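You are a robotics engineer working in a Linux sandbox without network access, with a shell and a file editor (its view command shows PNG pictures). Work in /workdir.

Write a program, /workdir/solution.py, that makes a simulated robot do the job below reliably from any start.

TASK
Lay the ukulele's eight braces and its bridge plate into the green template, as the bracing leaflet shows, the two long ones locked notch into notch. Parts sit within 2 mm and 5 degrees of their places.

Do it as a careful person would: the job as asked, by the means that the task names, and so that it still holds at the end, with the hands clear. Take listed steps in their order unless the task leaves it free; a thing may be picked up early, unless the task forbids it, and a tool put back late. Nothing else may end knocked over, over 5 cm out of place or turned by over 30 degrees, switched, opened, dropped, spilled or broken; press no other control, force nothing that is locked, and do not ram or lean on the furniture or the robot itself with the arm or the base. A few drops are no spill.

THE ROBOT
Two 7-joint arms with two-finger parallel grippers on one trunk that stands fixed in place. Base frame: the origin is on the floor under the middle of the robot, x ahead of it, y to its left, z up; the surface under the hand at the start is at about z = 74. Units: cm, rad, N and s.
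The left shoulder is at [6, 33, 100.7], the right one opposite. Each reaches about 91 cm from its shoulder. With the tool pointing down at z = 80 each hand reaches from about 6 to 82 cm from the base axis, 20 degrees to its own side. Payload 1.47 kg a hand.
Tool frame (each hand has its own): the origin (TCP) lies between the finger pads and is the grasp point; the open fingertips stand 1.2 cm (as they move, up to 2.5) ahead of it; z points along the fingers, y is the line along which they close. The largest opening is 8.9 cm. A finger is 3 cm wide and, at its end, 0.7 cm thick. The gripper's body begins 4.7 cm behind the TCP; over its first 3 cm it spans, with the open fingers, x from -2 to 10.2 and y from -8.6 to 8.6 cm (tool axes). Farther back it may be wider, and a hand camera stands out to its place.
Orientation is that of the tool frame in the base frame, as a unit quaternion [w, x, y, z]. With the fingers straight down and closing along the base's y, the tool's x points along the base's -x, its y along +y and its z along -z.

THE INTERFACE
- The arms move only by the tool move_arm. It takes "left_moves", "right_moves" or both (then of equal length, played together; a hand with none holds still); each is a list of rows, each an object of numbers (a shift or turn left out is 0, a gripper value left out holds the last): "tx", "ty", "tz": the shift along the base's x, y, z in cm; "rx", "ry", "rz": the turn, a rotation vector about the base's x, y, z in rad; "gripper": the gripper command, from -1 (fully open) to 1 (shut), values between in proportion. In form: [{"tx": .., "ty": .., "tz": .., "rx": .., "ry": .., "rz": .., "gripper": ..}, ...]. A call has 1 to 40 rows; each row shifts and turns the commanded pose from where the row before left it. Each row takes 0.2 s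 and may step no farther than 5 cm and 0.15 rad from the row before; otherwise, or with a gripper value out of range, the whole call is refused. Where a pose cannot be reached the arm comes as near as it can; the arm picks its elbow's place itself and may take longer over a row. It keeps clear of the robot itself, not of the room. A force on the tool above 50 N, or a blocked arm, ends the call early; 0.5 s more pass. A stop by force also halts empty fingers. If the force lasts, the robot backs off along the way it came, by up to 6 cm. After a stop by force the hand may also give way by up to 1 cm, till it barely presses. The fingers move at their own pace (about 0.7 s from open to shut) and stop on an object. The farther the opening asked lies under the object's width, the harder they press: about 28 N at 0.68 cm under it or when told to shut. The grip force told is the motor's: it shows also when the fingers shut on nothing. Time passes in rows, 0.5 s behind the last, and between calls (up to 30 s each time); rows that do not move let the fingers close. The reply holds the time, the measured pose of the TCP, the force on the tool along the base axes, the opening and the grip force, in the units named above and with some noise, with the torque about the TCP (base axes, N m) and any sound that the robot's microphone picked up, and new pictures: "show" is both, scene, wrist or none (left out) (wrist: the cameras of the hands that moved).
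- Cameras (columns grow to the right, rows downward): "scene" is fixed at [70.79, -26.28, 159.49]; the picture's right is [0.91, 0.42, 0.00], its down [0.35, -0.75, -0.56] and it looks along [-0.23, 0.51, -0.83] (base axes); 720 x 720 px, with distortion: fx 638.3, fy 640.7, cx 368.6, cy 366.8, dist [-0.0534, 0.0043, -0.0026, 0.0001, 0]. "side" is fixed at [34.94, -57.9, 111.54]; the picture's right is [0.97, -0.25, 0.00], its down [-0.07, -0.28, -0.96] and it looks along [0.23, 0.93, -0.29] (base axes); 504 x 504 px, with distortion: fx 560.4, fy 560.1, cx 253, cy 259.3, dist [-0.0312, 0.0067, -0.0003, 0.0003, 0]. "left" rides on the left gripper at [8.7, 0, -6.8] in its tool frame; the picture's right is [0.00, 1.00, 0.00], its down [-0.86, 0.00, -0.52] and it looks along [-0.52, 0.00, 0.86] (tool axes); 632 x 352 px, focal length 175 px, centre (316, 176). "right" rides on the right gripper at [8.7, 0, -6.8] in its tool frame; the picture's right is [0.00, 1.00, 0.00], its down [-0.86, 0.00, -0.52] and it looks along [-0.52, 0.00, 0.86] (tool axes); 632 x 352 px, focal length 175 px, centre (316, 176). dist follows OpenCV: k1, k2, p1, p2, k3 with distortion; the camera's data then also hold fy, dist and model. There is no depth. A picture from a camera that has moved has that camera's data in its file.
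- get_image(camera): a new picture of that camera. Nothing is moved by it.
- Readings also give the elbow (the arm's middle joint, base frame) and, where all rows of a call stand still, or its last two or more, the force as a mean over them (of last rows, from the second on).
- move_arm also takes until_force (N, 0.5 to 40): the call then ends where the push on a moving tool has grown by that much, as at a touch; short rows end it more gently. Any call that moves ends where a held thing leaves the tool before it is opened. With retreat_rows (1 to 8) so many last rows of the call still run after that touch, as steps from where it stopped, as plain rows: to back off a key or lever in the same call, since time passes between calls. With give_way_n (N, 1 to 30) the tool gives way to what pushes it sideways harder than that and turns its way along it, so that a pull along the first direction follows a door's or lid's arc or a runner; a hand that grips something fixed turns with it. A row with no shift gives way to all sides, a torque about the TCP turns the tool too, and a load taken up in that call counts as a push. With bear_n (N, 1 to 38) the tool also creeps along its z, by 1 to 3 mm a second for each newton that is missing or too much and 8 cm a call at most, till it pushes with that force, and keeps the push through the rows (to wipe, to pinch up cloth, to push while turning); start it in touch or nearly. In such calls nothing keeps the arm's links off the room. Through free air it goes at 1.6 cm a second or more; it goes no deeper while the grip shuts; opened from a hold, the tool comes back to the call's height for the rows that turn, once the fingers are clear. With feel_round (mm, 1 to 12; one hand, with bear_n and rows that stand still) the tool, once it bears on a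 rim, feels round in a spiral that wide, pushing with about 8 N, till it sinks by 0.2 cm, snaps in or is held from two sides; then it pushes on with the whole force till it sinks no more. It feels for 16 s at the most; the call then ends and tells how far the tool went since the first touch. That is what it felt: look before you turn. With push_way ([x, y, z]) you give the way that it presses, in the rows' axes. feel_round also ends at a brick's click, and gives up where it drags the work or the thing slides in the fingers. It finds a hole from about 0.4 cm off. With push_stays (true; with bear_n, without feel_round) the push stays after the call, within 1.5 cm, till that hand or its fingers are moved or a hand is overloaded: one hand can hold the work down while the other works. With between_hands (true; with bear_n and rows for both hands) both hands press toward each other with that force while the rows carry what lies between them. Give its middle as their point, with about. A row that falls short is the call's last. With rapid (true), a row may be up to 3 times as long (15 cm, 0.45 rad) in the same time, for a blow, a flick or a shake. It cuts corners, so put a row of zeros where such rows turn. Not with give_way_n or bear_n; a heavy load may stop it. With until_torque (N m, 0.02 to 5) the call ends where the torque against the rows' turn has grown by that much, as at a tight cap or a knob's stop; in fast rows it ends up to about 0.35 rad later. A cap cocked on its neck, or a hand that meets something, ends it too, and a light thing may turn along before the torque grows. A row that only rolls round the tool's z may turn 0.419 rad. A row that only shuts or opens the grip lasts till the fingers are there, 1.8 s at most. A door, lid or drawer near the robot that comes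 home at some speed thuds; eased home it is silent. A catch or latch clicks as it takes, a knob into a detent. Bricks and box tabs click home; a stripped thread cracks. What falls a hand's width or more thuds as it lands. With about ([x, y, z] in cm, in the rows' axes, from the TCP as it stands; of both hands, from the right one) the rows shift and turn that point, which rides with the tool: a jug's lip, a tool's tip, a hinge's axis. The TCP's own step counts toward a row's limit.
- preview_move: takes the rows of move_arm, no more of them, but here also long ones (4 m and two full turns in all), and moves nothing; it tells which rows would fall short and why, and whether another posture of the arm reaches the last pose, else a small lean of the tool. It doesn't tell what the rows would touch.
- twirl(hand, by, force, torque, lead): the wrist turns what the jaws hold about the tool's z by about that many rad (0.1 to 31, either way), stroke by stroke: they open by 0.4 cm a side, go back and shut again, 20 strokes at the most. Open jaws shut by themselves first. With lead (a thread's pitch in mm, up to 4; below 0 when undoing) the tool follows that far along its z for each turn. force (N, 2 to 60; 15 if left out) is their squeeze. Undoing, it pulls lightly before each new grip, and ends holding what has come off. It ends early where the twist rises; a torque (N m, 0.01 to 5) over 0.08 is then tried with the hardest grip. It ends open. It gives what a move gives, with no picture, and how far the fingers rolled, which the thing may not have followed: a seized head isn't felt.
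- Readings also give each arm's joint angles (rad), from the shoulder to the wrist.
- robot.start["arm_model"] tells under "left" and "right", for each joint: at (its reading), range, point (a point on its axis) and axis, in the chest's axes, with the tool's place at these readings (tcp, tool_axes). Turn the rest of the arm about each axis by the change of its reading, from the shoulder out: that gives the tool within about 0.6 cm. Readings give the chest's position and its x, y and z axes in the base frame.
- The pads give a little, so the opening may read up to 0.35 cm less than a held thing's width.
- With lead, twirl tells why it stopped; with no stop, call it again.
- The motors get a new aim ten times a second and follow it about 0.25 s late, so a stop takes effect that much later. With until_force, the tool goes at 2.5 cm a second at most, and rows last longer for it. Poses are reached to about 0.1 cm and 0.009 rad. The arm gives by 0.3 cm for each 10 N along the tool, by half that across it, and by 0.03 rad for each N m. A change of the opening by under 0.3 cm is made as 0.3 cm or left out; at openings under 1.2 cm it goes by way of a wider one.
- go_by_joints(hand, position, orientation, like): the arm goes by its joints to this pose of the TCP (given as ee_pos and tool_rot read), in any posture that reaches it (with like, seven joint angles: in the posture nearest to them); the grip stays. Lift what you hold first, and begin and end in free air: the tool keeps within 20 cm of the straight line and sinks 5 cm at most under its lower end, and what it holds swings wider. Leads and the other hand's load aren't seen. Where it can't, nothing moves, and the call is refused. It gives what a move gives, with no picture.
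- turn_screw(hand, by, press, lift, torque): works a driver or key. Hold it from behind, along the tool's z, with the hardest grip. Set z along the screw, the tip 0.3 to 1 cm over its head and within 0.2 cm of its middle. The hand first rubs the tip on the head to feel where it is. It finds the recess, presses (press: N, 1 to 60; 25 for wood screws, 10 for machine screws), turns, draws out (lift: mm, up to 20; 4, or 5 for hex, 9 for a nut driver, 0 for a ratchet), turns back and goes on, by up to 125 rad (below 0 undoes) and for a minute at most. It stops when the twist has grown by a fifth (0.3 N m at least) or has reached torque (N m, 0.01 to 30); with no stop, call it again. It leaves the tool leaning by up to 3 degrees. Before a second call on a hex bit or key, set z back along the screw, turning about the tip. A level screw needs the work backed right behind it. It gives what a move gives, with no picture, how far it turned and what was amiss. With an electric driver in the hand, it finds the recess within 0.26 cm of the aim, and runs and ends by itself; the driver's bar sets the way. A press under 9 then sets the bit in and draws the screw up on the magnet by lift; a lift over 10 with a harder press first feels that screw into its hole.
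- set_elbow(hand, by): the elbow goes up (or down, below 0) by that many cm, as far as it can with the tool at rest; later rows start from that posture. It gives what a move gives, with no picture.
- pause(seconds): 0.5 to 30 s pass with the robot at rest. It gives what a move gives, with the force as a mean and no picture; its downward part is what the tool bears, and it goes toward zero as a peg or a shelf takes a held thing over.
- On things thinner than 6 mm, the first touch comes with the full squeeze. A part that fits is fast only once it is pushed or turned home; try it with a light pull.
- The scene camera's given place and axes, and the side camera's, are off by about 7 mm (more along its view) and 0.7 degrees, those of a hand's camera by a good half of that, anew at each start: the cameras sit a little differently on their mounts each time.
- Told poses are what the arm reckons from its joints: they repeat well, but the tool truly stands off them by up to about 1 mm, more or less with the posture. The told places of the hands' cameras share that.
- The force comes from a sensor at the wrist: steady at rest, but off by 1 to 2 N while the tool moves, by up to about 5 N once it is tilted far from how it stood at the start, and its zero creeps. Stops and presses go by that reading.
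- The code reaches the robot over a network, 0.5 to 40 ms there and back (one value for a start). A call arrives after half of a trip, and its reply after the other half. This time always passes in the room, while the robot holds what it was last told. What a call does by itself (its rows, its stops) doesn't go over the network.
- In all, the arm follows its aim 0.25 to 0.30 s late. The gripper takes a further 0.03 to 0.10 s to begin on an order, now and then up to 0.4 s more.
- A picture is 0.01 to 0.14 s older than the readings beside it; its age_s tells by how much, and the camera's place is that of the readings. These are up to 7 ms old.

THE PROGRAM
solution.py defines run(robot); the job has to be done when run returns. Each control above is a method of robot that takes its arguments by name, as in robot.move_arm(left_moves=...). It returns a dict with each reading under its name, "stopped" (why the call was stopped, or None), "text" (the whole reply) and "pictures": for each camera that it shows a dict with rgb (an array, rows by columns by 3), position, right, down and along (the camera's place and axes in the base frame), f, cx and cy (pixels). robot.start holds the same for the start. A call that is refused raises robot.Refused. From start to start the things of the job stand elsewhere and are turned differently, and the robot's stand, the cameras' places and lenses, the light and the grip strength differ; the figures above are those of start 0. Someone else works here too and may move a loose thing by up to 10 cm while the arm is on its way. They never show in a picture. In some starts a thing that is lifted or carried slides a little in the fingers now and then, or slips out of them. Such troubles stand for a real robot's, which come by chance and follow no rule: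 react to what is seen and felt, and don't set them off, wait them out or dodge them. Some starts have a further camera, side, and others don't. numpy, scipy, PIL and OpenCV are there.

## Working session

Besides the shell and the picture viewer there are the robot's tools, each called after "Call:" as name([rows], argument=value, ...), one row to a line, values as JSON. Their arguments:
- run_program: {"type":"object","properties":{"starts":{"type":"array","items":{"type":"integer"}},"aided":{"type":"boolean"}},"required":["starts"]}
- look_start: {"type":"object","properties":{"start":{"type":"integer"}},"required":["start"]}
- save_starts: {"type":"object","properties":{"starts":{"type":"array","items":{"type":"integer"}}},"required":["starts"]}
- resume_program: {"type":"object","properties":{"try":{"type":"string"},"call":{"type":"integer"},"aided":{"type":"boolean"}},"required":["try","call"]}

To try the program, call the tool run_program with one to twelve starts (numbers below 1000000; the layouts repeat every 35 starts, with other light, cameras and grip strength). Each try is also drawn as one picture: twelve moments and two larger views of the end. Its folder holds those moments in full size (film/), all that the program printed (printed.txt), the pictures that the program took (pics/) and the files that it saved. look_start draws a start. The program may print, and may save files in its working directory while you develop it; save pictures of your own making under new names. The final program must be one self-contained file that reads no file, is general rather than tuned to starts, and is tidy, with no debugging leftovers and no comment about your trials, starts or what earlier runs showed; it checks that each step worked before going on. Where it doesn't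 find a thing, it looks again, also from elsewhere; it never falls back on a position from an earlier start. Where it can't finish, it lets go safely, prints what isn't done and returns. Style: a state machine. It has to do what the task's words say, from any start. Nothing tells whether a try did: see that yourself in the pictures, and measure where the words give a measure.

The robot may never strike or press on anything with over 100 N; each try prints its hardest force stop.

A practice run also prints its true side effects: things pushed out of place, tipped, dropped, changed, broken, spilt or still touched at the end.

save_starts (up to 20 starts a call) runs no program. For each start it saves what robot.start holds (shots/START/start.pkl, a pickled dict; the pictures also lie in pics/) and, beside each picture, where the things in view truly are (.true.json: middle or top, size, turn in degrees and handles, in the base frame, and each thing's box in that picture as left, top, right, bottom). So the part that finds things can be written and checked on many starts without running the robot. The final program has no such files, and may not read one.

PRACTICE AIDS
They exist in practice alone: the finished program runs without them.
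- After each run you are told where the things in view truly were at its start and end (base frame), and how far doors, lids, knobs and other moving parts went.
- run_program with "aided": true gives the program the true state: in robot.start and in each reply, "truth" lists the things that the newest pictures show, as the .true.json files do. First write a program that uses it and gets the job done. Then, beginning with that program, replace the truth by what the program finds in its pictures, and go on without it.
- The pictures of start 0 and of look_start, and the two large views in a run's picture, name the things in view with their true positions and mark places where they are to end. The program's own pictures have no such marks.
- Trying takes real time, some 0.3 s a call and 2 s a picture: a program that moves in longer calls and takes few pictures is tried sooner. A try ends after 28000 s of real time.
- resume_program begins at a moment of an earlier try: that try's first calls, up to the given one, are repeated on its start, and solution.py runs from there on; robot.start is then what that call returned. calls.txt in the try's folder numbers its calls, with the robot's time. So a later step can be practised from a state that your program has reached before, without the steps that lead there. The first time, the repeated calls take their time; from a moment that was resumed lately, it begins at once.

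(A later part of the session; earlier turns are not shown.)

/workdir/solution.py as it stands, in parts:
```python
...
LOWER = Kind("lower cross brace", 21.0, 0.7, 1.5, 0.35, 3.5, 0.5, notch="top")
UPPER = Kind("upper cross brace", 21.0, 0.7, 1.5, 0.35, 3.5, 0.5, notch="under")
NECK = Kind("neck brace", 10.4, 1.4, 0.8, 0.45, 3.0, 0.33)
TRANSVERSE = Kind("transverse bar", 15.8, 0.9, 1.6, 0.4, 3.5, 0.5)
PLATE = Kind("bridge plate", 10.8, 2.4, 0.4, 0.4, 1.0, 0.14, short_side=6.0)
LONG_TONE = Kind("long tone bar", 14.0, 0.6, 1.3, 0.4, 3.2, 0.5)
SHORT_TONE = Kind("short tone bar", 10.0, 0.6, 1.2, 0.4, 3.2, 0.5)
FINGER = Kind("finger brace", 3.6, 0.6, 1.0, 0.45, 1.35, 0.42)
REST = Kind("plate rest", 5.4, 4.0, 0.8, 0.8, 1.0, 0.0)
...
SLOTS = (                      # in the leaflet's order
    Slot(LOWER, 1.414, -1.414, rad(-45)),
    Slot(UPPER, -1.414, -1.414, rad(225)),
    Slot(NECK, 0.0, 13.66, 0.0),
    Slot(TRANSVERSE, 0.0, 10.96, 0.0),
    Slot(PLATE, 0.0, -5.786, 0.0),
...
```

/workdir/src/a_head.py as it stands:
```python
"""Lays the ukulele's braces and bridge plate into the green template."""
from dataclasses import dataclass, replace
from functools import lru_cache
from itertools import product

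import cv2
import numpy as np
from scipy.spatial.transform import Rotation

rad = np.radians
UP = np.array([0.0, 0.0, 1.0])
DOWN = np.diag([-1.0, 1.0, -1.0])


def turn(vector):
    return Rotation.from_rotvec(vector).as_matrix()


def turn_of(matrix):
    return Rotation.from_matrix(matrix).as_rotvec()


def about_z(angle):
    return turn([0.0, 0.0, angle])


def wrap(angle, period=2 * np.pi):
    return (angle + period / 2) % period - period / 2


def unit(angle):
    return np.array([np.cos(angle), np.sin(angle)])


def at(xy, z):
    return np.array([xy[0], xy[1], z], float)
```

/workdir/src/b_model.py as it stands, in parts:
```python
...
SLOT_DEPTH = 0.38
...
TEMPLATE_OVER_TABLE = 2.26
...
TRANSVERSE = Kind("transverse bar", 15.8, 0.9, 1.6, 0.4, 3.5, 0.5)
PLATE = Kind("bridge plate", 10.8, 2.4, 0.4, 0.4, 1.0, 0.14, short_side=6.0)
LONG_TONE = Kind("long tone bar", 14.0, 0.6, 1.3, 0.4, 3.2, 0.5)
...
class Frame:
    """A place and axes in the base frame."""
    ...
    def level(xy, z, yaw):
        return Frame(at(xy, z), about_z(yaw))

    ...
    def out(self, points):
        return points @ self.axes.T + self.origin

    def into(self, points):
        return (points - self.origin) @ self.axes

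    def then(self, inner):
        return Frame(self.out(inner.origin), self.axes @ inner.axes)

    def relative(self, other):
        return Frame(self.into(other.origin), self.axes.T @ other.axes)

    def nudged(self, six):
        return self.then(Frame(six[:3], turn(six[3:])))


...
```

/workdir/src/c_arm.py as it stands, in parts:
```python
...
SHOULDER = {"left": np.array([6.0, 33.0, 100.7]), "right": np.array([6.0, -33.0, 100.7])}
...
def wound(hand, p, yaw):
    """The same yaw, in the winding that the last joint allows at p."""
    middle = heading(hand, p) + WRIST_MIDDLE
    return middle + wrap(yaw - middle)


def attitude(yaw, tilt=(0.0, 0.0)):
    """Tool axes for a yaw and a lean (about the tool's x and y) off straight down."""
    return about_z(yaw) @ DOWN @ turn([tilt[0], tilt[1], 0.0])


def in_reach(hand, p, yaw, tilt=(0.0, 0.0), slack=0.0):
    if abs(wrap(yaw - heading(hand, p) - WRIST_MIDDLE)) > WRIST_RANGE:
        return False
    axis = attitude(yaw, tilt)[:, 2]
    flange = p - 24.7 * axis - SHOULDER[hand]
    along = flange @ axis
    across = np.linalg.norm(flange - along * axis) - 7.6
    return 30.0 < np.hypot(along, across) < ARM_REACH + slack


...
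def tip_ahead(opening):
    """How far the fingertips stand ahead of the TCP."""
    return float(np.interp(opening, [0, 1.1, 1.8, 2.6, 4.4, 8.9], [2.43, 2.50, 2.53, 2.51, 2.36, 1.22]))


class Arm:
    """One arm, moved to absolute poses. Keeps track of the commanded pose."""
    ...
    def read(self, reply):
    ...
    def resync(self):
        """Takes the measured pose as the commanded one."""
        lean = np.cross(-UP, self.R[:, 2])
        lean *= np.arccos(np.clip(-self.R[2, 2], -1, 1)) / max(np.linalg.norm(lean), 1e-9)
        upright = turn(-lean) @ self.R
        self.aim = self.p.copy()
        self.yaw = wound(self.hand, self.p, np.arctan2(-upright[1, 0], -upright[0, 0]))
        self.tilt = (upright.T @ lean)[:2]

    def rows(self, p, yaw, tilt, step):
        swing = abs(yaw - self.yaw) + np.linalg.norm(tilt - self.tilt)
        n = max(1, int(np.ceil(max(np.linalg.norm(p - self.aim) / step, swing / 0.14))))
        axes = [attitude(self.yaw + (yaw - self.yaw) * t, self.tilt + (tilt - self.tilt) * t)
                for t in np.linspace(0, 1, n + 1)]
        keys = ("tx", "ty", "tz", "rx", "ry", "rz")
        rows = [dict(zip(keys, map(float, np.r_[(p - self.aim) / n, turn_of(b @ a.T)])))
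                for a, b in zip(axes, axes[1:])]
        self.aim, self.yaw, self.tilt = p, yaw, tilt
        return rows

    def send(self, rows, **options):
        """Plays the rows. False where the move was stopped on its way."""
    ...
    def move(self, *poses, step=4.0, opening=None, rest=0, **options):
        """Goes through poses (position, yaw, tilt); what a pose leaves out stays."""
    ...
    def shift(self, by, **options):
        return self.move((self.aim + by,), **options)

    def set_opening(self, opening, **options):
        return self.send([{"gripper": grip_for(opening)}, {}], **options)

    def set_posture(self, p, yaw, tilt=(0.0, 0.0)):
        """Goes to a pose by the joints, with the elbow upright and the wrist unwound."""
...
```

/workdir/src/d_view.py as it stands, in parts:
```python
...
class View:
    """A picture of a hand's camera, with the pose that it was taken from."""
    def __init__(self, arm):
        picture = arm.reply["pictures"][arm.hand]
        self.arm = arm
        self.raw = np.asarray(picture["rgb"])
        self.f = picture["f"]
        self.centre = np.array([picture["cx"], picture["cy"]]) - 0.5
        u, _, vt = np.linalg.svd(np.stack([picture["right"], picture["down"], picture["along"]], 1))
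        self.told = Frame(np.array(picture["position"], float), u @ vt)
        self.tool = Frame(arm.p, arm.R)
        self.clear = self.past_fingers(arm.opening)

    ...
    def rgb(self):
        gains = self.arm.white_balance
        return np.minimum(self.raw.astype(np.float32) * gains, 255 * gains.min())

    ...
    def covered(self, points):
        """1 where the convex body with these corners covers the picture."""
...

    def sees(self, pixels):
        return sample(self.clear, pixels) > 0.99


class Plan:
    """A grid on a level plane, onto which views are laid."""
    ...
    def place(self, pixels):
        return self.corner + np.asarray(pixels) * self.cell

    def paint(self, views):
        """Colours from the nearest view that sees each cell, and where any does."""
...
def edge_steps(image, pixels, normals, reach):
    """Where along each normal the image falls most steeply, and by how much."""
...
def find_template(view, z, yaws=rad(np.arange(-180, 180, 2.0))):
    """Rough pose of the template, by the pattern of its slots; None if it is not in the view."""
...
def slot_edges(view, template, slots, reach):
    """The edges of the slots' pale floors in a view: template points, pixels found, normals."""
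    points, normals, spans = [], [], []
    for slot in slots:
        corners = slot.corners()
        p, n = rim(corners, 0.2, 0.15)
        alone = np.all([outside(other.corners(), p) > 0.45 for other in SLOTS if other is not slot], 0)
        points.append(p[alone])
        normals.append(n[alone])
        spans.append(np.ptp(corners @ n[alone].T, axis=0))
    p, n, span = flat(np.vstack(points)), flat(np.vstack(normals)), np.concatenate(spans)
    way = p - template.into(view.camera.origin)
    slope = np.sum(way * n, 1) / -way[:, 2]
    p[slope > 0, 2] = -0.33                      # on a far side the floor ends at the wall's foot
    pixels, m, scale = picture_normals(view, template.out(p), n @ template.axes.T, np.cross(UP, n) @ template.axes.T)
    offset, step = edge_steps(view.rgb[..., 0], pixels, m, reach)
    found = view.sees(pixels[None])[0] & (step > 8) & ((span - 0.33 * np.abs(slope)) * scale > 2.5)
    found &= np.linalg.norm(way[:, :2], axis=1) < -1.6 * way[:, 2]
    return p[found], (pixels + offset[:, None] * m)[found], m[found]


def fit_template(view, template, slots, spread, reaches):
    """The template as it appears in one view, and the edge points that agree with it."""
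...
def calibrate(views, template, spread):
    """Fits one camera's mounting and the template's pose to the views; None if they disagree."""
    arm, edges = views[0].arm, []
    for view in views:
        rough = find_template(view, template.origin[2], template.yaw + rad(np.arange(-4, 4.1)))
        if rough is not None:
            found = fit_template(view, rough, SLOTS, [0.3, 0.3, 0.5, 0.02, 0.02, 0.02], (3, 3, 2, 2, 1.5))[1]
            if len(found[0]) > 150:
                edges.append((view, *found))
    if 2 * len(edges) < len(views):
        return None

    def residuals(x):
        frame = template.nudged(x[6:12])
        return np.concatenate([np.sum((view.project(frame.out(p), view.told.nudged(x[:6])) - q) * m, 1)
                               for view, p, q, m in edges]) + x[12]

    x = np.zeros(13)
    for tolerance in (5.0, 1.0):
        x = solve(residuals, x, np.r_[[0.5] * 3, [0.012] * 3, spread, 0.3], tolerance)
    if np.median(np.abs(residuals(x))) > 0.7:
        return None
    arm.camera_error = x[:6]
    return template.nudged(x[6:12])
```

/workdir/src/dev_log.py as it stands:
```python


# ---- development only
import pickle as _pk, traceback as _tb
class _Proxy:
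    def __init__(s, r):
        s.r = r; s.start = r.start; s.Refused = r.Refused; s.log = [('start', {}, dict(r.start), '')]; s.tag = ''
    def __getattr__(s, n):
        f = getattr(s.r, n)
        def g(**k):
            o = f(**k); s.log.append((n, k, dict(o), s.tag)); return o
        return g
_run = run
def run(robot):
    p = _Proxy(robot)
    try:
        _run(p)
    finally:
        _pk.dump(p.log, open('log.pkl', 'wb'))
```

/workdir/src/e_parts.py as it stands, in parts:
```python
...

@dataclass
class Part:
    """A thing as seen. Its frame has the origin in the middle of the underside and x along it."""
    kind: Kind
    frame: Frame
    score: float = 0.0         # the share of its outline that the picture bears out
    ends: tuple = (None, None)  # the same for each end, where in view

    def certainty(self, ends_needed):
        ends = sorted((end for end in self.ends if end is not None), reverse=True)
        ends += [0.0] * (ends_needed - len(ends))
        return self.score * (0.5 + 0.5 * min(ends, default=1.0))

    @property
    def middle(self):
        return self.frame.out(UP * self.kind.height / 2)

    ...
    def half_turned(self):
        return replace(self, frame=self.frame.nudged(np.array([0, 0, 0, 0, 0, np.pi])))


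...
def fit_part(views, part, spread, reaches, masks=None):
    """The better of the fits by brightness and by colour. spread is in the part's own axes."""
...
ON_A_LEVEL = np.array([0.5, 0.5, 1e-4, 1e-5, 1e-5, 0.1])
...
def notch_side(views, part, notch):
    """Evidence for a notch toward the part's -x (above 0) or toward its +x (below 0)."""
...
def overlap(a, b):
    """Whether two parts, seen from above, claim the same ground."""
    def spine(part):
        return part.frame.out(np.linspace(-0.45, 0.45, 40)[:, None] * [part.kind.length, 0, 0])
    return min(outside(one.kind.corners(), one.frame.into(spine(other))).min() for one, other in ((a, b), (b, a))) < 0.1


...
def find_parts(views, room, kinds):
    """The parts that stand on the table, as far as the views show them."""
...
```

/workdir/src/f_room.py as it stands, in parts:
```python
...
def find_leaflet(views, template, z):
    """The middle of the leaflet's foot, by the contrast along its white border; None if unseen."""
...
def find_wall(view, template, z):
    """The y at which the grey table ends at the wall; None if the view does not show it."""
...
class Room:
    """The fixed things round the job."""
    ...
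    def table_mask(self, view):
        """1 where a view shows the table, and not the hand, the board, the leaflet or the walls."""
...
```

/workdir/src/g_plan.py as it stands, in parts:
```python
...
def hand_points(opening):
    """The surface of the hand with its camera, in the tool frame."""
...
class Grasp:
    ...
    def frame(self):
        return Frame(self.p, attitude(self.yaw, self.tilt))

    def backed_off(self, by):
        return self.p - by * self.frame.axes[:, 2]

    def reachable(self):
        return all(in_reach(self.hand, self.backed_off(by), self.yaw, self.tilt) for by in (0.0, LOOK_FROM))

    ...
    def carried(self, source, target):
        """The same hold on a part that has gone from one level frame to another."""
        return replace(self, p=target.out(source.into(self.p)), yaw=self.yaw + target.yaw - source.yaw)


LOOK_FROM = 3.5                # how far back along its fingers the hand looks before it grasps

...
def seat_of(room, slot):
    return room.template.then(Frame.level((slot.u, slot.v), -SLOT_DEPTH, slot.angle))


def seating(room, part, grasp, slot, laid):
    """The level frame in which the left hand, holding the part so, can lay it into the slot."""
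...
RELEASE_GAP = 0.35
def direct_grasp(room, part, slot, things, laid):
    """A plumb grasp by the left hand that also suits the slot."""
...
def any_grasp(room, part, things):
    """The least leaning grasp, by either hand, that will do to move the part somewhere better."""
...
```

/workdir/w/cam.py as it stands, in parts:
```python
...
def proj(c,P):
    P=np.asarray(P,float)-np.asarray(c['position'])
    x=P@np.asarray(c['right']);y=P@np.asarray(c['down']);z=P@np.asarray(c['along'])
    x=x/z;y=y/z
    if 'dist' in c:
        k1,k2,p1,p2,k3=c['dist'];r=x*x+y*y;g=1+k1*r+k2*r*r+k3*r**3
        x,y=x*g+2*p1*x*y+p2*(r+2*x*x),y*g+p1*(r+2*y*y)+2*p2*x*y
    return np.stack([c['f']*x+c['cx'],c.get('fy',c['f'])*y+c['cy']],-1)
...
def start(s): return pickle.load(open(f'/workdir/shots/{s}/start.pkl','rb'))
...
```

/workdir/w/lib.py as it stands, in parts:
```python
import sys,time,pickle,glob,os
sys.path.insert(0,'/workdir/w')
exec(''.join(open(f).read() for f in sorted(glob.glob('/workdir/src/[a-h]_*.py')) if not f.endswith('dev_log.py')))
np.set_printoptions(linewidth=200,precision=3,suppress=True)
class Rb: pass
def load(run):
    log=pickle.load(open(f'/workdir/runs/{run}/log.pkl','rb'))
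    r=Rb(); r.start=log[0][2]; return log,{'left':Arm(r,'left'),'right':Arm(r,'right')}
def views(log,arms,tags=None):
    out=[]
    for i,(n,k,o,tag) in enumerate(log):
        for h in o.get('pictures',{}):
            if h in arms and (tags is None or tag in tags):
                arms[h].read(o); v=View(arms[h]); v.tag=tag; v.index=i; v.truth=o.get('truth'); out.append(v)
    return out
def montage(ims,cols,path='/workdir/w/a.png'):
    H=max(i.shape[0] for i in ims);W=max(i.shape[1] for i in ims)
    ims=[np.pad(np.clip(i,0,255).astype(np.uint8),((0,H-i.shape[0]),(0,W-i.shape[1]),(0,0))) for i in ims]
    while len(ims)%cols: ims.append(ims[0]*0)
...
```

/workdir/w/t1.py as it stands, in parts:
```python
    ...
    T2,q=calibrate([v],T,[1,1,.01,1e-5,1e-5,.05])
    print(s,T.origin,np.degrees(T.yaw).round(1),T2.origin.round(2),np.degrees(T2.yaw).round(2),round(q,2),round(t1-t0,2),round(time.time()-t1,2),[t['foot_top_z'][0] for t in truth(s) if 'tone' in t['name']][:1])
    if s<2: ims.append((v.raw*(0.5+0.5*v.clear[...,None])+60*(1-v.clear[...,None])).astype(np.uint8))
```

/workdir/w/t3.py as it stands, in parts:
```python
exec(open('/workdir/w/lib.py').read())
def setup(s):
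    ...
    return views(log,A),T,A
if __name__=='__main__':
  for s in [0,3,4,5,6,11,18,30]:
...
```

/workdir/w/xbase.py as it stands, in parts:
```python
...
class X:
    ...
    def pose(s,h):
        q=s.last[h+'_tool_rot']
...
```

```bash
cd /workdir; cat > w/p1.py <<'E'
exec(open('/workdir/w/lib.py').read())
import json
K={k.name:k for k in (LOWER,UPPER,NECK,TRANSVERSE,PLATE,LONG_TONE,SHORT_TONE,FINGER,REST)}
def layout(s):
    th={}
    for f in glob.glob(f'/workdir/shots/{s}/pics/*.true.json'):
        for t in json.load(open(f))['things']:
            if 'centre' in t: th[(t['name'],tuple(t['centre']))]=t
    y=30.7 if s%35 in (7,11,13,21,27,30,32,33) else 25.7
    lf=[t for t in th.values() if 'leaflet' in t['name']][0]
    room=Room(Frame.level((62,y),76.26,0),y+38.4,Frame.level((lf['centre'][0]-9.4,lf['centre'][1]),74,rad(lf['yaw']+90)))
    P=[Part(K[t['name']],Frame.level(t['centre'][:2],t['foot_top_z'][0],rad(t['yaw']+90*(t['name']=='bridge plate')))) for t in th.values() if t['name'] in K]
    return room,P
if __name__=='__main__':
  for s in range(35):
    room,P=layout(s); laid=[]; o=''; t0=time.time()
    for slot in SLOTS:
        c=[p for p in P if p.kind is slot.kind]
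        if not c: o+=' ?'; continue
        part=c[0]; P=[p for p in P if p is not part]
        g=direct_grasp(room,part,slot,P+laid,laid)
        if g: o+=' .' if g.opening-part.kind.width>1.1 else f' n{(g.opening-part.kind.width)/2:.2f}'
        else:
            g=any_grasp(room,part,P+laid)
            o+=f" {part.kind.name[:3]}:"+(f"{g.hand[0]}{np.degrees(g.tilt[0]):.0f},{np.degrees(g.tilt[1]):.0f},{np.degrees(wrap(g.yaw-part.frame.yaw,np.pi)):.0f},{g.opening-part.kind.width:.1f}".replace('0,0,0,1.0','').replace('0,0,-0,1.0','') if g else f'NONE{part.middle[:2].round(1)}')
        laid.append(Part(slot.kind,seat_of(room,slot)))
    print(s,round(time.time()-t0,1),o,flush=True)
E
timeout 560 python3 w/p1.py
```

```text
Traceback (most recent call last):
  File "/workdir/w/p1.py", line 16, in <module>
    room,P=layout(s); laid=[]; o=''; t0=time.time()
           ~~~~~~^^^
  File "/workdir/w/p1.py", line 10, in layout
    lf=[t for t in th.values() if 'leaflet' in t['name']][0]
       ~~~~~~~~~~~~~~~~~~~~~~~~~~~~~~~~~~~~~~~~~~~~~~~~~~^^^
IndexError: list index out of range
```

```bash
cd /workdir; python3 - <<'E'
import json,glob
for s in range(35):
    th={}
    for f in glob.glob(f'shots/{s}/pics/*.true.json'):
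        for t in json.load(open(f))['things']:
            if 'leaflet' in t['name']: th[t['name']]=(t.get('centre'),t.get('yaw'))
    print(s,th,end='; ')
E
```

```text
0 {}; 1 {}; 2 {}; 3 {}; 4 {'bracing leaflet': ([86.5, 19.0, 87.3], -89.0)}; 5 {}; 6 {}; 7 {}; 8 {}; 9 {}; 10 {}; 11 {}; 12 {'bracing leaflet': ([87.1, 27.2, 87.3], -89.0)}; 13 {}; 14 {}; 15 {}; 16 {}; 17 {}; 18 {}; 19 {}; 20 {}; 21 {}; 22 {}; 23 {}; 24 {}; 25 {}; 26 {}; 27 {}; 28 {}; 29 {}; 30 {}; 31 {}; 32 {}; 33 {}; 34 {}; 
```

```bash
cd /workdir; python3 - <<'E'
p='w/p1.py'; s=open(p).read()
s=s.replace("""    lf=[t for t in th.values() if 'leaflet' in t['name']][0]
""","""    import cam
    class SV:
        c=cam.start(s)['pictures']['scene']; rgb=c['rgb'].astype(np.float32)
        def project(v,p): return cam.proj(v.c,p)
        def sees(v,q): return (q>0).all(-1)&(q<719).all(-1)
    m=np.median(SV.rgb[450:600,150:300].reshape(-1,3),0); SV.rgb*=m.mean()/m
    lf=find_leaflet([SV()],Frame.level((62,y),76.26,0),74) or Frame.level((78,24),74,0)
""").replace("Frame.level((lf['centre'][0]-9.4,lf['centre'][1]),74,rad(lf['yaw']+90))","lf").replace("print(s,round(time.time()-t0,1),o","print(s,room.leaflet.origin[:2].round(0),round(time.time()-t0,1),o")
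open(p,'w').write(s)
E
timeout 560 python3 w/p1.py
```

```text
0 [78. 20.] 0.1  . n0.27 . . bri:r . sho:r . .
1 [78. 26.] 0.1  n0.40 . . . . lon:r . fin:r .
2 [79. 34.] 5.8  n0.40 . n0.40 . . . . fin:NONE[57.5  4.6] fin:r
3 [78. 26.] 6.7  . . nec:NONE[59.5 61. ] . bri:r . . . .
4 [76. 19.] 3.5  low:l-20,0,0,1.3 . n0.27 . bri:r0,-32,0,1.0 . . . .
5 [77. 23.] 0.5  low:l-5,0,0,1.1 . . . bri:r0,32,0,1.0 . . . .
6 [79. 25.] 1.0  . . n0.27 . bri:r . sho:r-5,48,-30,2.2 . .
7 [78. 26.] 0.0  . . . . . . sho:l0,8,0,1.0 . .
8 [77. 29.] 16.1  . . nec:NONE[67.  45.4] . bri:r . . . fin:NONE[57.4  4.5]
9 [74. 25.] 1.5  low:l25,0,0,1.3 . . . bri:r-5,40,0,1.0 . . . fin:r0,-32,0,1.0
10 [80. 27.] 0.3  n0.40 . . . bri:r . n0.40 . fin:l-5,-16,0,1.0
11 [75. 21.] 2.8  . . nec:l0,48,30,1.8 . . . . . .
12 [78. 28.] 0.5  low:l10,0,0,1.1 . . . . . . fin:r0,8,0,1.0 fin:r
13 [76. 29.] 14.4  low:l-25,0,0,1.3 . nec:NONE[63.3 50.1] . bri:r . . . fin:r
14 [76. 30.] 0.4  n0.27 . . . bri:l0,32,0,1.0 . . n0.40 fin:r
15 [79. 30.] 0.1  . . n0.40 . . . . fin:l0,-8,0,1.0 fin:r-5,-16,0,1.1
16 [80. 26.] 2.7  low:l-20,0,0,1.3 . . . bri:r n0.40 . . .
17 [78. 24.] 2.2  low:l-25,0,0,1.3 . . . . . sho:r-5,0,0,1.1 . .
18 [80. 20.] 0.7  low:l-10,0,0,1.2 . . . bri:r0,-32,0,1.0 . . . fin:r0,-32,0,1.0
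19 [77. 24.] 4.6  . . nec:NONE[75.9 60.5] . bri:r . . . .
20 [78. 25.] 0.3  . . n0.27 . bri:r . sho:r0,24,0,1.0 . n0.40
21 [76. 31.] 14.7  low:l-10,0,0,1.2 . nec:NONE[54.3 50.3] . bri:l0,-16,0,1.0 . . . .
22 [80. 23.] 0.2  . . . . . . sho:l5,32,0,1.1 . .
23 [78. 34.] 1.9  low:l20,0,0,1.2 . . . bri:r . . fin:r-5,-8,0,1.0 .
24 [78. 24.] 0.4  n0.27 . n0.40 . . . . fin:r .
25 [76. 32.] 0.1  . . n0.40 . . . . . fin:r
26 [75. 26.] 1.0  low:l15,0,0,1.1 . . . bri:r . . fin:r0,-8,0,1.0 .
27 [78. 37.] 0.4  n0.27 . . . . . . fin:r0,-8,0,1.0 fin:l5,40,20,1.5
28 [77. 25.] 1.0  . upp:l20,0,0,1.2 . . . . sho:r fin:r .
29 [77. 25.] 0.9  low:l10,8,0,1.1 . . . bri:r . . n0.40 .
30 [79. 29.] 25.5  n0.27 . n0.40 . bri:r0,-32,0,1.0 lon:NONE[76.9 18.3] . . .
31 [77. 27.] 1.6  low:l-20,0,0,1.3 . nec:r . . . sho:r fin:r0,24,0,1.0 .
32 [80. 29.] 21.1  . . nec:NONE[47.  22.4] . bri:r-5,0,0,1.0 . . . .
33 [78. 36.] 1.7  low:l-15,0,0,1.2 . . . . . sho:r . .
34 [78. 21.] 0.1  . . . . . . n0.27 fin:r .
```

```bash
cd /workdir; python3 - <<'E'
p='src/a_head.py'; s=open(p).read()
s=s.replace("from dataclasses import","from collections import Counter\nfrom copy import copy\nfrom dataclasses import")
open(p,'w').write(s)

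p='src/b_model.py'; s=open(p).read()
s=s.replace('''    def nudged(self, six):''','''    def inverse(self):
        return Frame(-self.origin @ self.axes, self.axes.T)

    def nudged(self, six):''').replace("turn(six[3:])))","turn(six[3:])))").replace("Frame(six[:3], turn","Frame(np.array(six[:3], float), turn")
open(p,'w').write(s)

p='src/c_arm.py'; s=open(p).read()
s=s.replace('''def in_reach(''','''def yaw_and_tilt(axes):
    lean = np.cross(-UP, axes[:, 2])
    lean *= np.arccos(np.clip(-axes[2, 2], -1, 1)) / max(np.linalg.norm(lean), 1e-9)
    upright = turn(-lean) @ axes
    return np.arctan2(-upright[1, 0], -upright[0, 0]), (upright.T @ lean)[:2]


def pose_of(frame):
    return (frame.origin, *yaw_and_tilt(frame.axes))


def in_reach(''')
a=s.index("        lean = np.cross(-UP, self.R[:, 2])"); b=s.index("    def rows(")
s=s[:a]+'''        yaw, self.tilt = yaw_and_tilt(self.R)
        self.aim, self.yaw = self.p.copy(), wound(self.hand, self.p, yaw)

    @property
    def frame(self):
        return Frame(self.p, self.R)

'''+s[b:]
open(p,'w').write(s)

p='src/d_view.py'; s=open(p).read()
s=s.replace('''    def sees(self, pixels):''','''    def without(self, parts):
        """The same view, less what these parts hide."""
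        view = copy(self)
        for part in parts:
            view.clear = view.clear * (1 - cv2.dilate(self.covered(part.points()), np.ones((7, 7), np.uint8)))
        return view

    def sees(self, pixels):''').replace("self.tool = Frame(arm.p, arm.R)","self.tool = arm.frame")
s=s.replace('''    offset, step = edge_steps(view.rgb[..., 0], pixels, m, reach)
    found = view''','''    offset, step = edge_steps(view.rgb[..., 0], pixels, m, reach)
    found = view''')
open(p,'w').write(s)

p='src/g_plan.py'; s=open(p).read()
s=s.replace("LOOK_FROM = 3.5 ","LOOK_FROM = 4.5 ")
s+='''def clear_route(room, arm, goal, load):
    """Poses by which the hand and its load get to the goal pose, clear of the room on the way."""
    points = hand_points(round(arm.opening, 1))
    if load is not None:
        points = np.vstack([points, load.points()[::5]])
    start = (arm.aim, arm.yaw, arm.tilt)
    goal = (goal[0], wound(arm.hand, goal[0], goal[1]), np.array(goal[2], float))
    lowest = min((points @ attitude(*pose[1:])[2]).min() for pose in (start, goal))
    height = max(goal[0][2], room.template.origin[2] + CARRY_OVER_TEMPLATE + (load is None) - lowest)
    start = (at(start[0], max(start[0][2], height)), *start[1:])
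    end = (at(goal[0], height), *goal[1:])
    hub = at(room.template.out(np.array(HUB[arm.hand])), height)
    routes = [[end], [(start[0], *end[1:]), end], [(end[0], *start[1:]), end],
              [(hub, *start[1:]), (hub, *end[1:]), end]]

    def clearance(route):
        least = np.inf
        for a, b in zip([start] + route, route):
            for t in np.linspace(0, 1, 2 + int(np.linalg.norm(b[0] - a[0]) / 2 + abs(b[1] - a[1]) / 0.1)):
                p, yaw, tilt = (u + t * (v - u) for u, v in zip(a, b))
                least = min(least, room.clearance(p + points @ attitude(yaw, tilt).T, []),
                            9 if in_reach(arm.hand, p, yaw, tilt, 1.0) else 0.3)
        return least

    enough = min(1.5, clearance([start]), room.clearance(end[0] + points @ attitude(*end[1:]).T, [])) - 0.1
    return [start] + max(routes, key=lambda route: min(clearance(route), enough)) + [goal]


CARRY_OVER_TEMPLATE = 2.0
HUB = {"left": (-10.0, 0.0, 0.0), "right": (-12.0, -28.0, 0.0)}


def parking_place(room, part, held, hand, slot, things, laid):
    """Where on the open table the hand can put the part down for a direct grasp."""
    spots = [room.template.out(np.array([u, v, -TEMPLATE_OVER_TABLE]))
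             for u in np.arange(-32.0, -3.0, 3.0) for v in np.arange(-35.0, 22.0, 3.0)]
    options = [(np.linalg.norm(spot - part.frame.origin) + 6 * abs(angle), tuple(spot), angle)
               for spot in spots for angle in rad(np.arange(-180, 180, 30))]
    for _, spot, angle in sorted(options):
        there = Part(part.kind, Frame.level(spot, room.table, part.frame.yaw + angle))
        tool = there.frame.then(held.frame.inverse())
        grasp = Grasp(hand, *pose_of(tool), part.kind.width + 1.5)
        if grasp.reachable() and room.clearance(there.points(), things) > 2.5 and grasp.clearance(room, things) > 1.5:
            if in_reach("left", there.middle + 3 * UP, np.pi, slack=-3.0) and direct_grasp(room, there, slot, things, laid):
                return there
    return None


'''
s=s.replace("    return None\n\n\n\n\ndef clear_route","    return None\n\n\ndef clear_route")
open(p,'w').write(s)
E
cat > src/h_job.py <<'E'
# ---------------------------------------------------------------- the job

TABLE_GUESS = 74.0
CAMERA_ON_TOOL = np.array([8.7, 0.0, -6.8])
KINDS = (LOWER, NECK, TRANSVERSE, PLATE, LONG_TONE, SHORT_TONE, FINGER)     # UPPER has LOWER's outline


class GiveUp(Exception):
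    """The job cannot be finished."""


class Job:
    """A state machine: each state is a method that returns the next one."""

    def __init__(self, robot):
        self.robot = robot
        self.left, self.right = Arm(robot, "left"), Arm(robot, "right")
        self.arm = self.left           # the one at work; the other is parked
        self.template = self.room = self.rest = None
        self.loose = []                # parts outside their slots, as last seen
        self.laid = {}                 # slot: part
        self.slot = self.part = self.grasp = None
        self.held = None               # the part in the fingers, in the tool frame
        self.attempts = Counter()

    # ---- helpers

    def count(self, what, limit):
        self.attempts[self.slot, what] += 1
        if self.attempts[self.slot, what] > limit:
            raise GiveUp(f"could not {what}")

    def others(self):
        """All things but the part in work."""
        things = [part for part in self.loose if part is not self.part] + list(self.laid.values())
        return things + [self.rest] * (self.rest is not None)

    def parking_pose(self, arm):
        x, y, _ = self.template.origin
        return np.array([x - 14, y + 10, 98.0] if arm is self.left else [x - 20, y - 48, 98.0]), rad(-90), (0.0, 0.0)

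    def use(self, hand):
        arm = self.left if hand == "left" else self.right
        if arm is not self.arm:
            self.travel(self.parking_pose(self.arm))
            self.arm = arm
        return arm

    def travel(self, pose, **options):
        route = clear_route(self.room, self.arm, pose, self.held) if self.room else [pose]
        return self.arm.move(*route, **options)

    def look(self, camera, yaw, pitch=0.0):
        """A view from that place of the camera."""
        tilt = (0.0, pitch)
        self.travel((np.array(camera) - attitude(yaw, tilt) @ CAMERA_ON_TOOL, yaw, tilt), rest=1, show="wrist")
        return self.view()

    def view(self):
        if self.arm.hand not in self.arm.reply["pictures"]:
            self.arm.send([{}], show="wrist")
        return View(self.arm)

    def look_over(self, u, v, height, yaw, pitch):
        return self.look(self.template.origin + [u, v, height], rad(yaw), rad(pitch))

    def look_at(self, target, height, aside=np.zeros(2)):
        """A view of a point from above it or beside it, by whichever hand gets there best."""
        camera, options = at(target[:2] + aside, target[2] + height), []
        for hand, yaw, pitch in product(("left", "right"), rad(np.arange(-180, 180, 15)), rad([0, 15, 30, 45])):
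            arm, axes = self.left if hand == "left" else self.right, attitude(yaw, (0.0, pitch))
            p = camera - axes @ CAMERA_ON_TOOL
            x, y, z = (target - camera) @ axes @ turn([0.0, -0.545, 0.0])
            if in_reach(hand, p, yaw, (0.0, pitch)) and -0.1 * z < x < 0.7 * z and abs(y) < 1.3 * z:
                if self.room.clearance(p + hand_points(0.0) @ axes.T, self.loose) > 1.0:
                    cost = abs(wound(hand, p, yaw) - arm.yaw) + 2 * abs(x / z - 0.35) + pitch + 5 * (arm is not self.arm)
                    options.append((cost, hand, yaw, pitch))
        if not options:
            return None
        _, hand, yaw, pitch = min(options)
        self.use(hand)
        return self.look(camera, yaw, pitch)

    def note(self, parts):
        """Takes newly seen parts into the list, in place of what was believed to lie there."""
        for part in parts:
            for old in [old for old in self.loose if overlap(old, part)]:
                if old.notch_known and part.kind.notch:
                    part.kind, part.notch_known = old.kind, True
                    if part.frame.axes[:, 0] @ old.frame.axes[:, 0] < 0:
                        part.frame = part.half_turned().frame
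                if old is self.part:
                    self.part = part
                self.loose.remove(old)
            self.loose.append(part)
            if part.kind is PLATE and part.frame.origin[2] > self.room.table + 0.4:
                self.rest = Part(REST, Frame.level(part.frame.origin, self.room.table, part.frame.yaw))

    def holding(self):
        return abs(self.arm.opening - self.held.kind.width + 0.1) < 0.3

    # ---- states

    def get_ready(self):
        views = [View(arm) for arm in (self.left, self.right)]
        self.template = find_template(views[0], TABLE_GUESS + TEMPLATE_OVER_TABLE)
        if self.template is None:
            raise GiveUp("the template is not to be seen")
        for arm in (self.right, self.left):
            arm.set_posture(*self.parking_pose(arm))
            arm.set_opening(0.0)
        return self.measure_template

    def balance_white(self, views):
        x, y, _ = self.template.origin
        colours, seen = Plan(x - 32, x - 16, y - 35, y + 25, TABLE_GUESS, 0.5).paint(views)
        grey = np.median(colours[seen], 0) / self.arm.white_balance
        self.arm.white_balance = grey.mean() / grey

    def measure_template(self):
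        views = [self.look_over(*pose) for pose in ((-6, 5, 19, -45, 0), (6, 5, 19, -135, 0), (3, 0, 21, -180, 25),
                                                    (6, -6, 19, -225, 0), (-6, -6, 19, -310, 0))]
        self.balance_white(views)
        spot = self.template.out(np.array([-5.5, 0.5, tip_ahead(0.0)]))
        self.arm.move((spot + 6 * UP, rad(-270), (0.0, 0.0)), (spot + 1.5 * UP,))
        if self.arm.move((spot - 1.5 * UP,), step=0.12, until_force=3):
            raise GiveUp("the template was not felt")
        self.template.origin[2] = self.arm.p[2] - tip_ahead(0.0)
        self.arm.shift(12 * UP)
        self.template = calibrate(views, self.template, [1, 1, 1e-3, 1e-5, 1e-5, 0.05])
        if self.template is None:
            raise GiveUp("the template could not be measured")
        table = self.template.origin[2] - TEMPLATE_OVER_TABLE
        around = [self.look_over(*pose) for pose in ((2, -17, 24, -225, 20), (-22, -3, 24, -180, 20),
                                                     (-22, 22, 24, -135, 20), (-2, 26, 24, -90, 20))]
        wall = find_wall(around[-1], self.template, table)
        leaflet = find_leaflet(views[1:4] + around[:1], self.template, table)
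        if wall is None or leaflet is None:
            raise GiveUp("the wall or the leaflet was not seen")
        self.room = Room(self.template, wall, leaflet)
        self.note(find_parts(views + around, self.room, KINDS))
        return self.measure_right_camera

    def measure_right_camera(self):
        self.use("right")
        views = [self.look_over(*pose) for pose in ((-8, -14, 22, -90, 20), (-6, -16, 20, -135, 25))]
        self.balance_white(views)
        calibrate(views, self.template, [1e-3, 1e-3, 1e-3, 1e-5, 1e-5, 1e-4])
        views.append(self.look_over(14, -32, 21, -160, 20))
        self.note([part for part in find_parts(views, self.room, KINDS)
                   if part.middle[1] < self.template.origin[1] - 20])
        return self.next_slot

    def next_slot(self):
        self.slot = next((slot for slot in SLOTS if slot not in self.laid), None)
        self.part = None
        return self.find_part if self.slot else None

    def find_part(self):
        kind = self.slot.kind
        fits = [part for part in self.loose if part.kind is kind or (kind.notch and part.kind.notch and not part.notch_known)]
        if not fits:
            return self.search
        self.part = min(fits, key=lambda part: (not part.notch_known, np.linalg.norm(part.middle - SHOULDER["left"])))
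        return self.find_notch if kind.notch and not self.part.notch_known else self.choose_grasp

    def search(self):
        self.count("find the " + self.slot.kind.name, 3)
        found = []
        for hand, poses in (("left", ((-2, 26, 24, -90, 20), (-22, 22, 24, -135, 20), (-22, -3, 24, -180, 20),
                                      (2, -17, 24, -225, 20))),
                            ("right", ((-14, -28, 24, -90, 20), (14, -32, 21, -160, 20)))):
            self.use(hand).set_opening(0.0)
            self.note(find_parts([self.look_over(*pose) for pose in poses], self.room, KINDS))
            if any(part.kind.length == self.slot.kind.length for part in self.loose):
                break
        return self.find_part

    def find_notch(self):
        """Tells the two cross braces apart, and which way round they lie."""
        self.count("make out the notch", 8)
        self.arm.set_opening(0.0)
        views = []
        across = self.part.frame.axes[:2, 1]
        across = across * np.sign(across @ (self.template.origin - self.part.middle)[:2])
        for height, aside in ((16.0, 2.0), (13.0, 11.0), (13.0, -11.0)):
            view = self.look_at(self.part.middle, height, aside * across)
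            if view is None:
                continue
            views.append(view)
            part = fit_part([view], self.part, ON_A_LEVEL, (5, 3, 2), [self.room.table_mask(view)])
            if part.certainty(1) < 0.6:
                if len(views) == 1:
                    return self.lost
                continue
            top, under = notch_side([view], part, "top"), notch_side([view], part, "under")
            print("notch", round(top, 2), round(under, 2), round(part.certainty(2), 2))
            if max(abs(top), abs(under)) > 0.25:
                self.part.kind = LOWER if abs(top) > abs(under) else UPPER
                self.part.frame = (part if max(top, under, key=abs) > 0 else part.half_turned()).frame
                self.part.notch_known = True
                break
        return self.find_part

    def lost(self):
        """The part is not where it was: looks round that place."""
        self.count("keep track of the " + self.slot.kind.name, 6)
        self.loose.remove(self.part)
        place, self.part = self.part.middle, None
        self.arm.set_opening(0.0)
        view = self.look_at(place, 22.0)
        if view:
            self.note(find_parts([view], self.room, KINDS))
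        return self.find_part

    def choose_grasp(self):
        self.count("get a hold on the " + self.slot.kind.name, 12)
        self.grasp = (direct_grasp(self.room, self.part, self.slot, self.others(), self.laid.values())
                      or any_grasp(self.room, self.part, self.others()))
        if self.grasp is None:
            raise GiveUp("no way to take the " + self.part.kind.name)
        return self.approach

    def approach(self):
        grasp = self.grasp
        self.use(grasp.hand)
        self.travel((grasp.backed_off(LOOK_FROM), grasp.yaw, grasp.tilt), opening=grasp.opening, rest=1, show="wrist")
        view = self.view()
        part = fit_part([view], self.part, ON_A_LEVEL, (8, 5, 3, 2), [self.room.table_mask(view)])
        print("approach", part.kind.name, round(part.certainty(1), 2), self.part.frame.into(part.frame.origin).round(2))
        if part.certainty(1) < 0.55:
            return self.lost
        self.grasp = grasp.carried(self.part.frame, part.frame)
        self.part.frame = part.frame
        return self.take

    def take(self):
        arm, grasp = self.arm, self.grasp
        arm.move((grasp.backed_off(2.2), grasp.yaw, grasp.tilt))
        if not arm.move((grasp.p,), step=0.5, until_force=6):
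            arm.move((grasp.backed_off(LOOK_FROM),))
            return self.lost
        arm.set_opening(0.0)
        frame = arm.frame.relative(self.part.frame)
        across = frame.axes[:, 1] * np.sign(frame.axes[1, 1])
        squared = turn(np.cross(across, [0, 1, 0]) / np.sinc(np.arccos(min(across[1], 1)) / np.pi))
        middle = frame.into(np.zeros(3)) * [1, 0, 0] + UP * self.part.kind.height / 2
        axes = squared @ frame.axes
        self.held = Part(self.part.kind, Frame(frame.out(middle) * [1, 0, 1] - axes @ middle, axes))
        if self.holding():
            arm.shift(2.0 * UP, step=1.0)
        if not self.holding():
            return self.dropped
        return self.align if grasp.direct else self.set_aside

    def dropped(self):
        print("dropped", self.arm.opening, self.arm.reply["stopped"])
        self.held = None
        self.arm.set_opening(self.part.kind.width + 1.0)
        self.arm.shift(LOOK_FROM * UP)
        return self.lost

    def set_aside(self):
        arm = self.arm
        there = parking_place(self.room, self.part, self.held, arm.hand, self.slot, self.others(), self.laid.values())
        if there is None:
            raise GiveUp("no room to put the " + self.part.kind.name + " down")
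        p, yaw, tilt = pose_of(there.frame.then(self.held.frame.inverse()))
        self.travel((p + 0.9 * UP, yaw, tilt))
        if not self.holding():
            return self.dropped
        arm.move((p - 0.8 * UP,), step=0.15, until_force=3)
        print("set aside", (arm.p - p).round(2))
        arm.set_opening(self.part.kind.width + 1.2)
        self.part.frame, self.held = there.frame, None
        arm.shift(-LOOK_FROM * arm.R[:, 2])
        return self.choose_grasp

    def align(self):
        arm, slot = self.arm, self.slot
        self.seat = seating(self.room, self.part, self.grasp, slot, self.laid.values())
        tool = self.seat.then(self.held.frame.inverse())
        beside = np.array([-3.5 if slot.kind is FINGER else 0.0, slot.kind.width + 0.8, -CARRY_OVER_TEMPLATE - SLOT_DEPTH])
        self.travel(pose_of(tool.nudged(np.r_[beside, 0, 0, 0])), rest=1, show="wrist")
        if not self.holding():
            return self.dropped
        view = self.view()
        part = fit_part([view], replace(self.held, frame=arm.frame.then(self.held.frame)),
                        np.array([0.3, 0.08, 0.1, 1e-4, 0.02, 0.01]), (6, 4, 3, 2))
        change = arm.frame.then(self.held.frame).relative(part.frame)
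        self.held.frame = arm.frame.relative(part.frame)
        free = [other for other in SLOTS if other not in self.laid]
        template, edges = fit_template(view.without([part, *self.laid.values()]), self.template, free,
                                       [0.2, 0.2, 0.02, 1e-3, 1e-3, 0.008], (4, 3, 2, 1.5))
        moved = self.template.relative(template)
        self.seat = template.then(self.template.relative(self.seat))
        print("align", slot.kind.name, round(part.certainty(1), 2), change.origin.round(2), turn_of(change.axes).round(3),
              len(edges[0]), moved.origin.round(2), turn_of(moved.axes).round(3))
        return self.insert

    def insert(self):
        arm = self.arm
        p, yaw, tilt = pose_of(self.seat.then(self.held.frame.inverse()))
        first = 1.9 if self.slot.kind is UPPER else 0.8
        arm.move((p + (CARRY_OVER_TEMPLATE + SLOT_DEPTH) * UP, yaw, tilt), (p + first * UP,), step=1.0)
        arm.move((p - 0.3 * UP,), step=0.12, until_force=5)
        error = Frame(p, attitude(yaw, tilt)).relative(arm.frame)
        print("  insert", error.origin.round(2), turn_of(error.axes).round(3), arm.force, arm.reply["left_ft_torque"])
        target = max(0.0, SLOT_DEPTH - self.slot.kind.grip_height)
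        if arm.p[2] - p[2] > target + 0.08:
            arm.send([{}] * 3, bear_n=10, feel_round=3)
            arm.resync()
            error = Frame(p, attitude(yaw, tilt)).relative(arm.frame)
            print("  felt", error.origin.round(2), turn_of(error.axes).round(3), arm.force, arm.reply["left_ft_torque"],
                  arm.reply["text"][:250].replace("\n", " "))
        return self.release

    def release(self):
        self.arm.set_opening(self.slot.kind.width + 2 * RELEASE_GAP)
        self.held = None
        self.arm.shift(LOOK_FROM * UP, step=2.0)
        self.loose.remove(self.part)
        self.laid[self.slot] = Part(self.slot.kind, self.seat)
        return self.next_slot


def run(robot):
    job = Job(robot)
    state = job.get_ready
    try:
        while state:
            robot.tag = state.__name__
            state = state()
    except GiveUp as reason:
        print("Not done:", reason)
    job.travel(job.parking_pose(job.arm))
E
python3 - <<'E'
p='/workdir/src/e_parts.py'; s=open(p).read()
s=s.replace("@dataclass\nclass Part:","@dataclass(eq=False)\nclass Part:").replace("where in view\n","where in view\n    notch_known: bool = False\n")
open(p,'w').write(s)
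E
cat > build.sh <<'E'
#!/bin/sh
cd /workdir; cat src/[a-c]_*.py src/d_view.py src/[e-k]_*.py $1 src/dev_log.py > solution.py; python3 -m pyflakes solution.py 2>/dev/null; python3 -c "import solution"
E
chmod +x build.sh; ./build.sh
```

```text
(no output)
```

Call:
run_program(starts=[0,1], aided=true)

```text
start 0: the program ran to its end; ended at 153 s after 72 calls; force stops 0; side effects: none; picture: runs/010_start0/film.png
truly, at the start (base frame, cm): lower cross brace middle [50.7, 55.6, 74.7], turned 7.0 degrees; upper cross brace middle [69.0, 45.0, 74.7], turned -3.0 degrees; transverse bar middle [60.4, 49.0, 74.8], turned 0.0 degrees; neck brace middle [40.0, 49.5, 74.4], turned -17.0 degrees; long tone bar middle [55.4, -1.1, 74.6], turned -124.0 degrees; short tone bar middle [38.3, 18.7, 74.6], turned 118.0 degrees; finger brace middle [62.7, -5.4, 74.5], turned 99.0 degrees; finger brace middle [63.7, 1.9, 74.5], turned 72.0 degrees; bridge plate middle [68.6, -4.2, 75.0], turned 2.0 degrees; white plug middle [52.0, -18.4, 74.5], turned 90.0 degrees; white plug middle [52.0, -22.6, 74.5], turned 90.0 degrees; plate rest middle [68.6, -4.2, 74.4], turned -88.0 degrees; white lead middle [62.0, -20.4, 74.2]; yellow plug middle [48.9, -31.9, 74.5], turned 0.0 degrees; yellow plug middle [53.1, -31.9, 74.5], turned 0.0 degrees
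truly, at the end (base frame, cm): lower cross brace middle [50.7, 55.6, 74.7], turned 7.0 degrees; upper cross brace middle [69.0, 45.0, 74.7], turned -3.0 degrees; transverse bar middle [60.4, 49.0, 74.8], turned 0.0 degrees; neck brace middle [40.0, 49.5, 74.4], turned -17.0 degrees; long tone bar middle [55.4, -1.1, 74.6], turned -124.0 degrees; short tone bar middle [38.3, 18.7, 74.6], turned 118.0 degrees; finger brace middle [62.7, -5.4, 74.5], turned 99.0 degrees; finger brace middle [63.7, 1.9, 74.5], turned 72.0 degrees; bridge plate middle [68.6, -4.2, 75.0], turned 2.0 degrees; white plug middle [52.0, -22.6, 74.5], turned 90.0 degrees; white plug middle [52.0, -18.4, 74.5], turned 90.0 degrees; yellow plug middle [48.9, -31.9, 74.5], turned 0.0 degrees; yellow plug middle [53.1, -31.9, 74.5], turned 0.0 degrees; white lead middle [62.0, -20.4, 74.2]; yellow lead middle [51.1, -41.0, 74.2]; bracing leaflet middle [86.8, 21.2, 87.3], turned -88.0 degrees
notch 0.08 0.0 0.64
notch 0.0 -0.01 0.44
notch 1.02 0.0 0.85
approach lower cross brace 0.96 [-0.07  0.05  0.  ]
notch 0.52 0.0 0.48
approach lower cross brace 0.47 [ 0.14 -0.01  0.  ]
notch 0.0 0.0 0.5
notch 0.0 0 0.43
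Not done: could not make out the notch

start 1: the program ran to its end; ended at 87 s after 46 calls; force stops 0; side effects: pressed on window with the arm or base; picture: runs/010_start1/film.png
truly, at the start (base frame, cm): lower cross brace middle [66.9, 58.4, 74.7], turned 2.0 degrees; upper cross brace middle [60.4, 55.1, 74.7], turned 3.0 degrees; transverse bar middle [56.6, 51.8, 74.8], turned -3.0 degrees; neck brace middle [61.5, 47.5, 74.4], turned -9.0 degrees; long tone bar middle [74.4, -10.1, 74.6], turned 85.0 degrees; short tone bar middle [36.6, 5.1, 74.6], turned -138.0 degrees; finger brace middle [36.3, 17.3, 74.5], turned 21.0 degrees; finger brace middle [47.0, -8.8, 74.5], turned 41.0 degrees; bridge plate middle [57.3, -6.6, 75.0], turned -1.0 degrees; plate rest middle [57.3, -6.6, 74.4], turned -91.0 degrees; white plug middle [52.0, -18.4, 74.5], turned 90.0 degrees; white plug middle [52.0, -22.6, 74.5], turned 90.0 degrees; white lead middle [62.0, -20.4, 74.2]
truly, at the end (base frame, cm): lower cross brace middle [66.9, 58.4, 74.7], turned 2.0 degrees; upper cross brace middle [60.4, 55.1, 74.7], turned 3.0 degrees; transverse bar middle [56.6, 51.8, 74.8], turned -3.0 degrees; neck brace middle [61.5, 47.5, 74.4], turned -9.0 degrees; long tone bar middle [74.4, -10.1, 74.6], turned 85.0 degrees; short tone bar middle [36.6, 5.1, 74.6], turned -138.0 degrees; finger brace middle [36.3, 17.3, 74.5], turned 21.0 degrees; finger brace middle [47.0, -8.8, 74.5], turned 41.0 degrees; bridge plate middle [57.3, -6.6, 75.0], turned -1.0 degrees; white plug middle [52.0, -22.6, 74.5], turned 90.0 degrees; white plug middle [52.0, -18.4, 74.5], turned 90.0 degrees; yellow plug middle [48.9, -31.9, 74.5], turned 0.0 degrees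; yellow plug middle [53.1, -31.9, 74.5], turned 0.0 degrees; white lead middle [62.0, -20.4, 74.2]; yellow lead middle [51.1, -41.0, 74.2]; plate rest middle [57.3, -6.6, 74.4], turned -91.0 degrees
notch 0 0.0 1.0
notch 0 0.0 0.5
notch -0.02 0.0 0.5
notch 0 0.0 0.5
notch 0 0.0 0.5
notch 0 0.0 0.5
notch 0 0.0 0.5
notch 0 0.0 0.5
notch 0 0.0 0.5
notch 0 0.0 0.5
notch 0 0.0 0.5
notch 0 0.0 0.5
notch 0 0.0 0.5
notch 0 0.0 0.5
notch 0 0.0 0.5
notch 0.0 0.7 0.47
Not done: could not make out the notch
```

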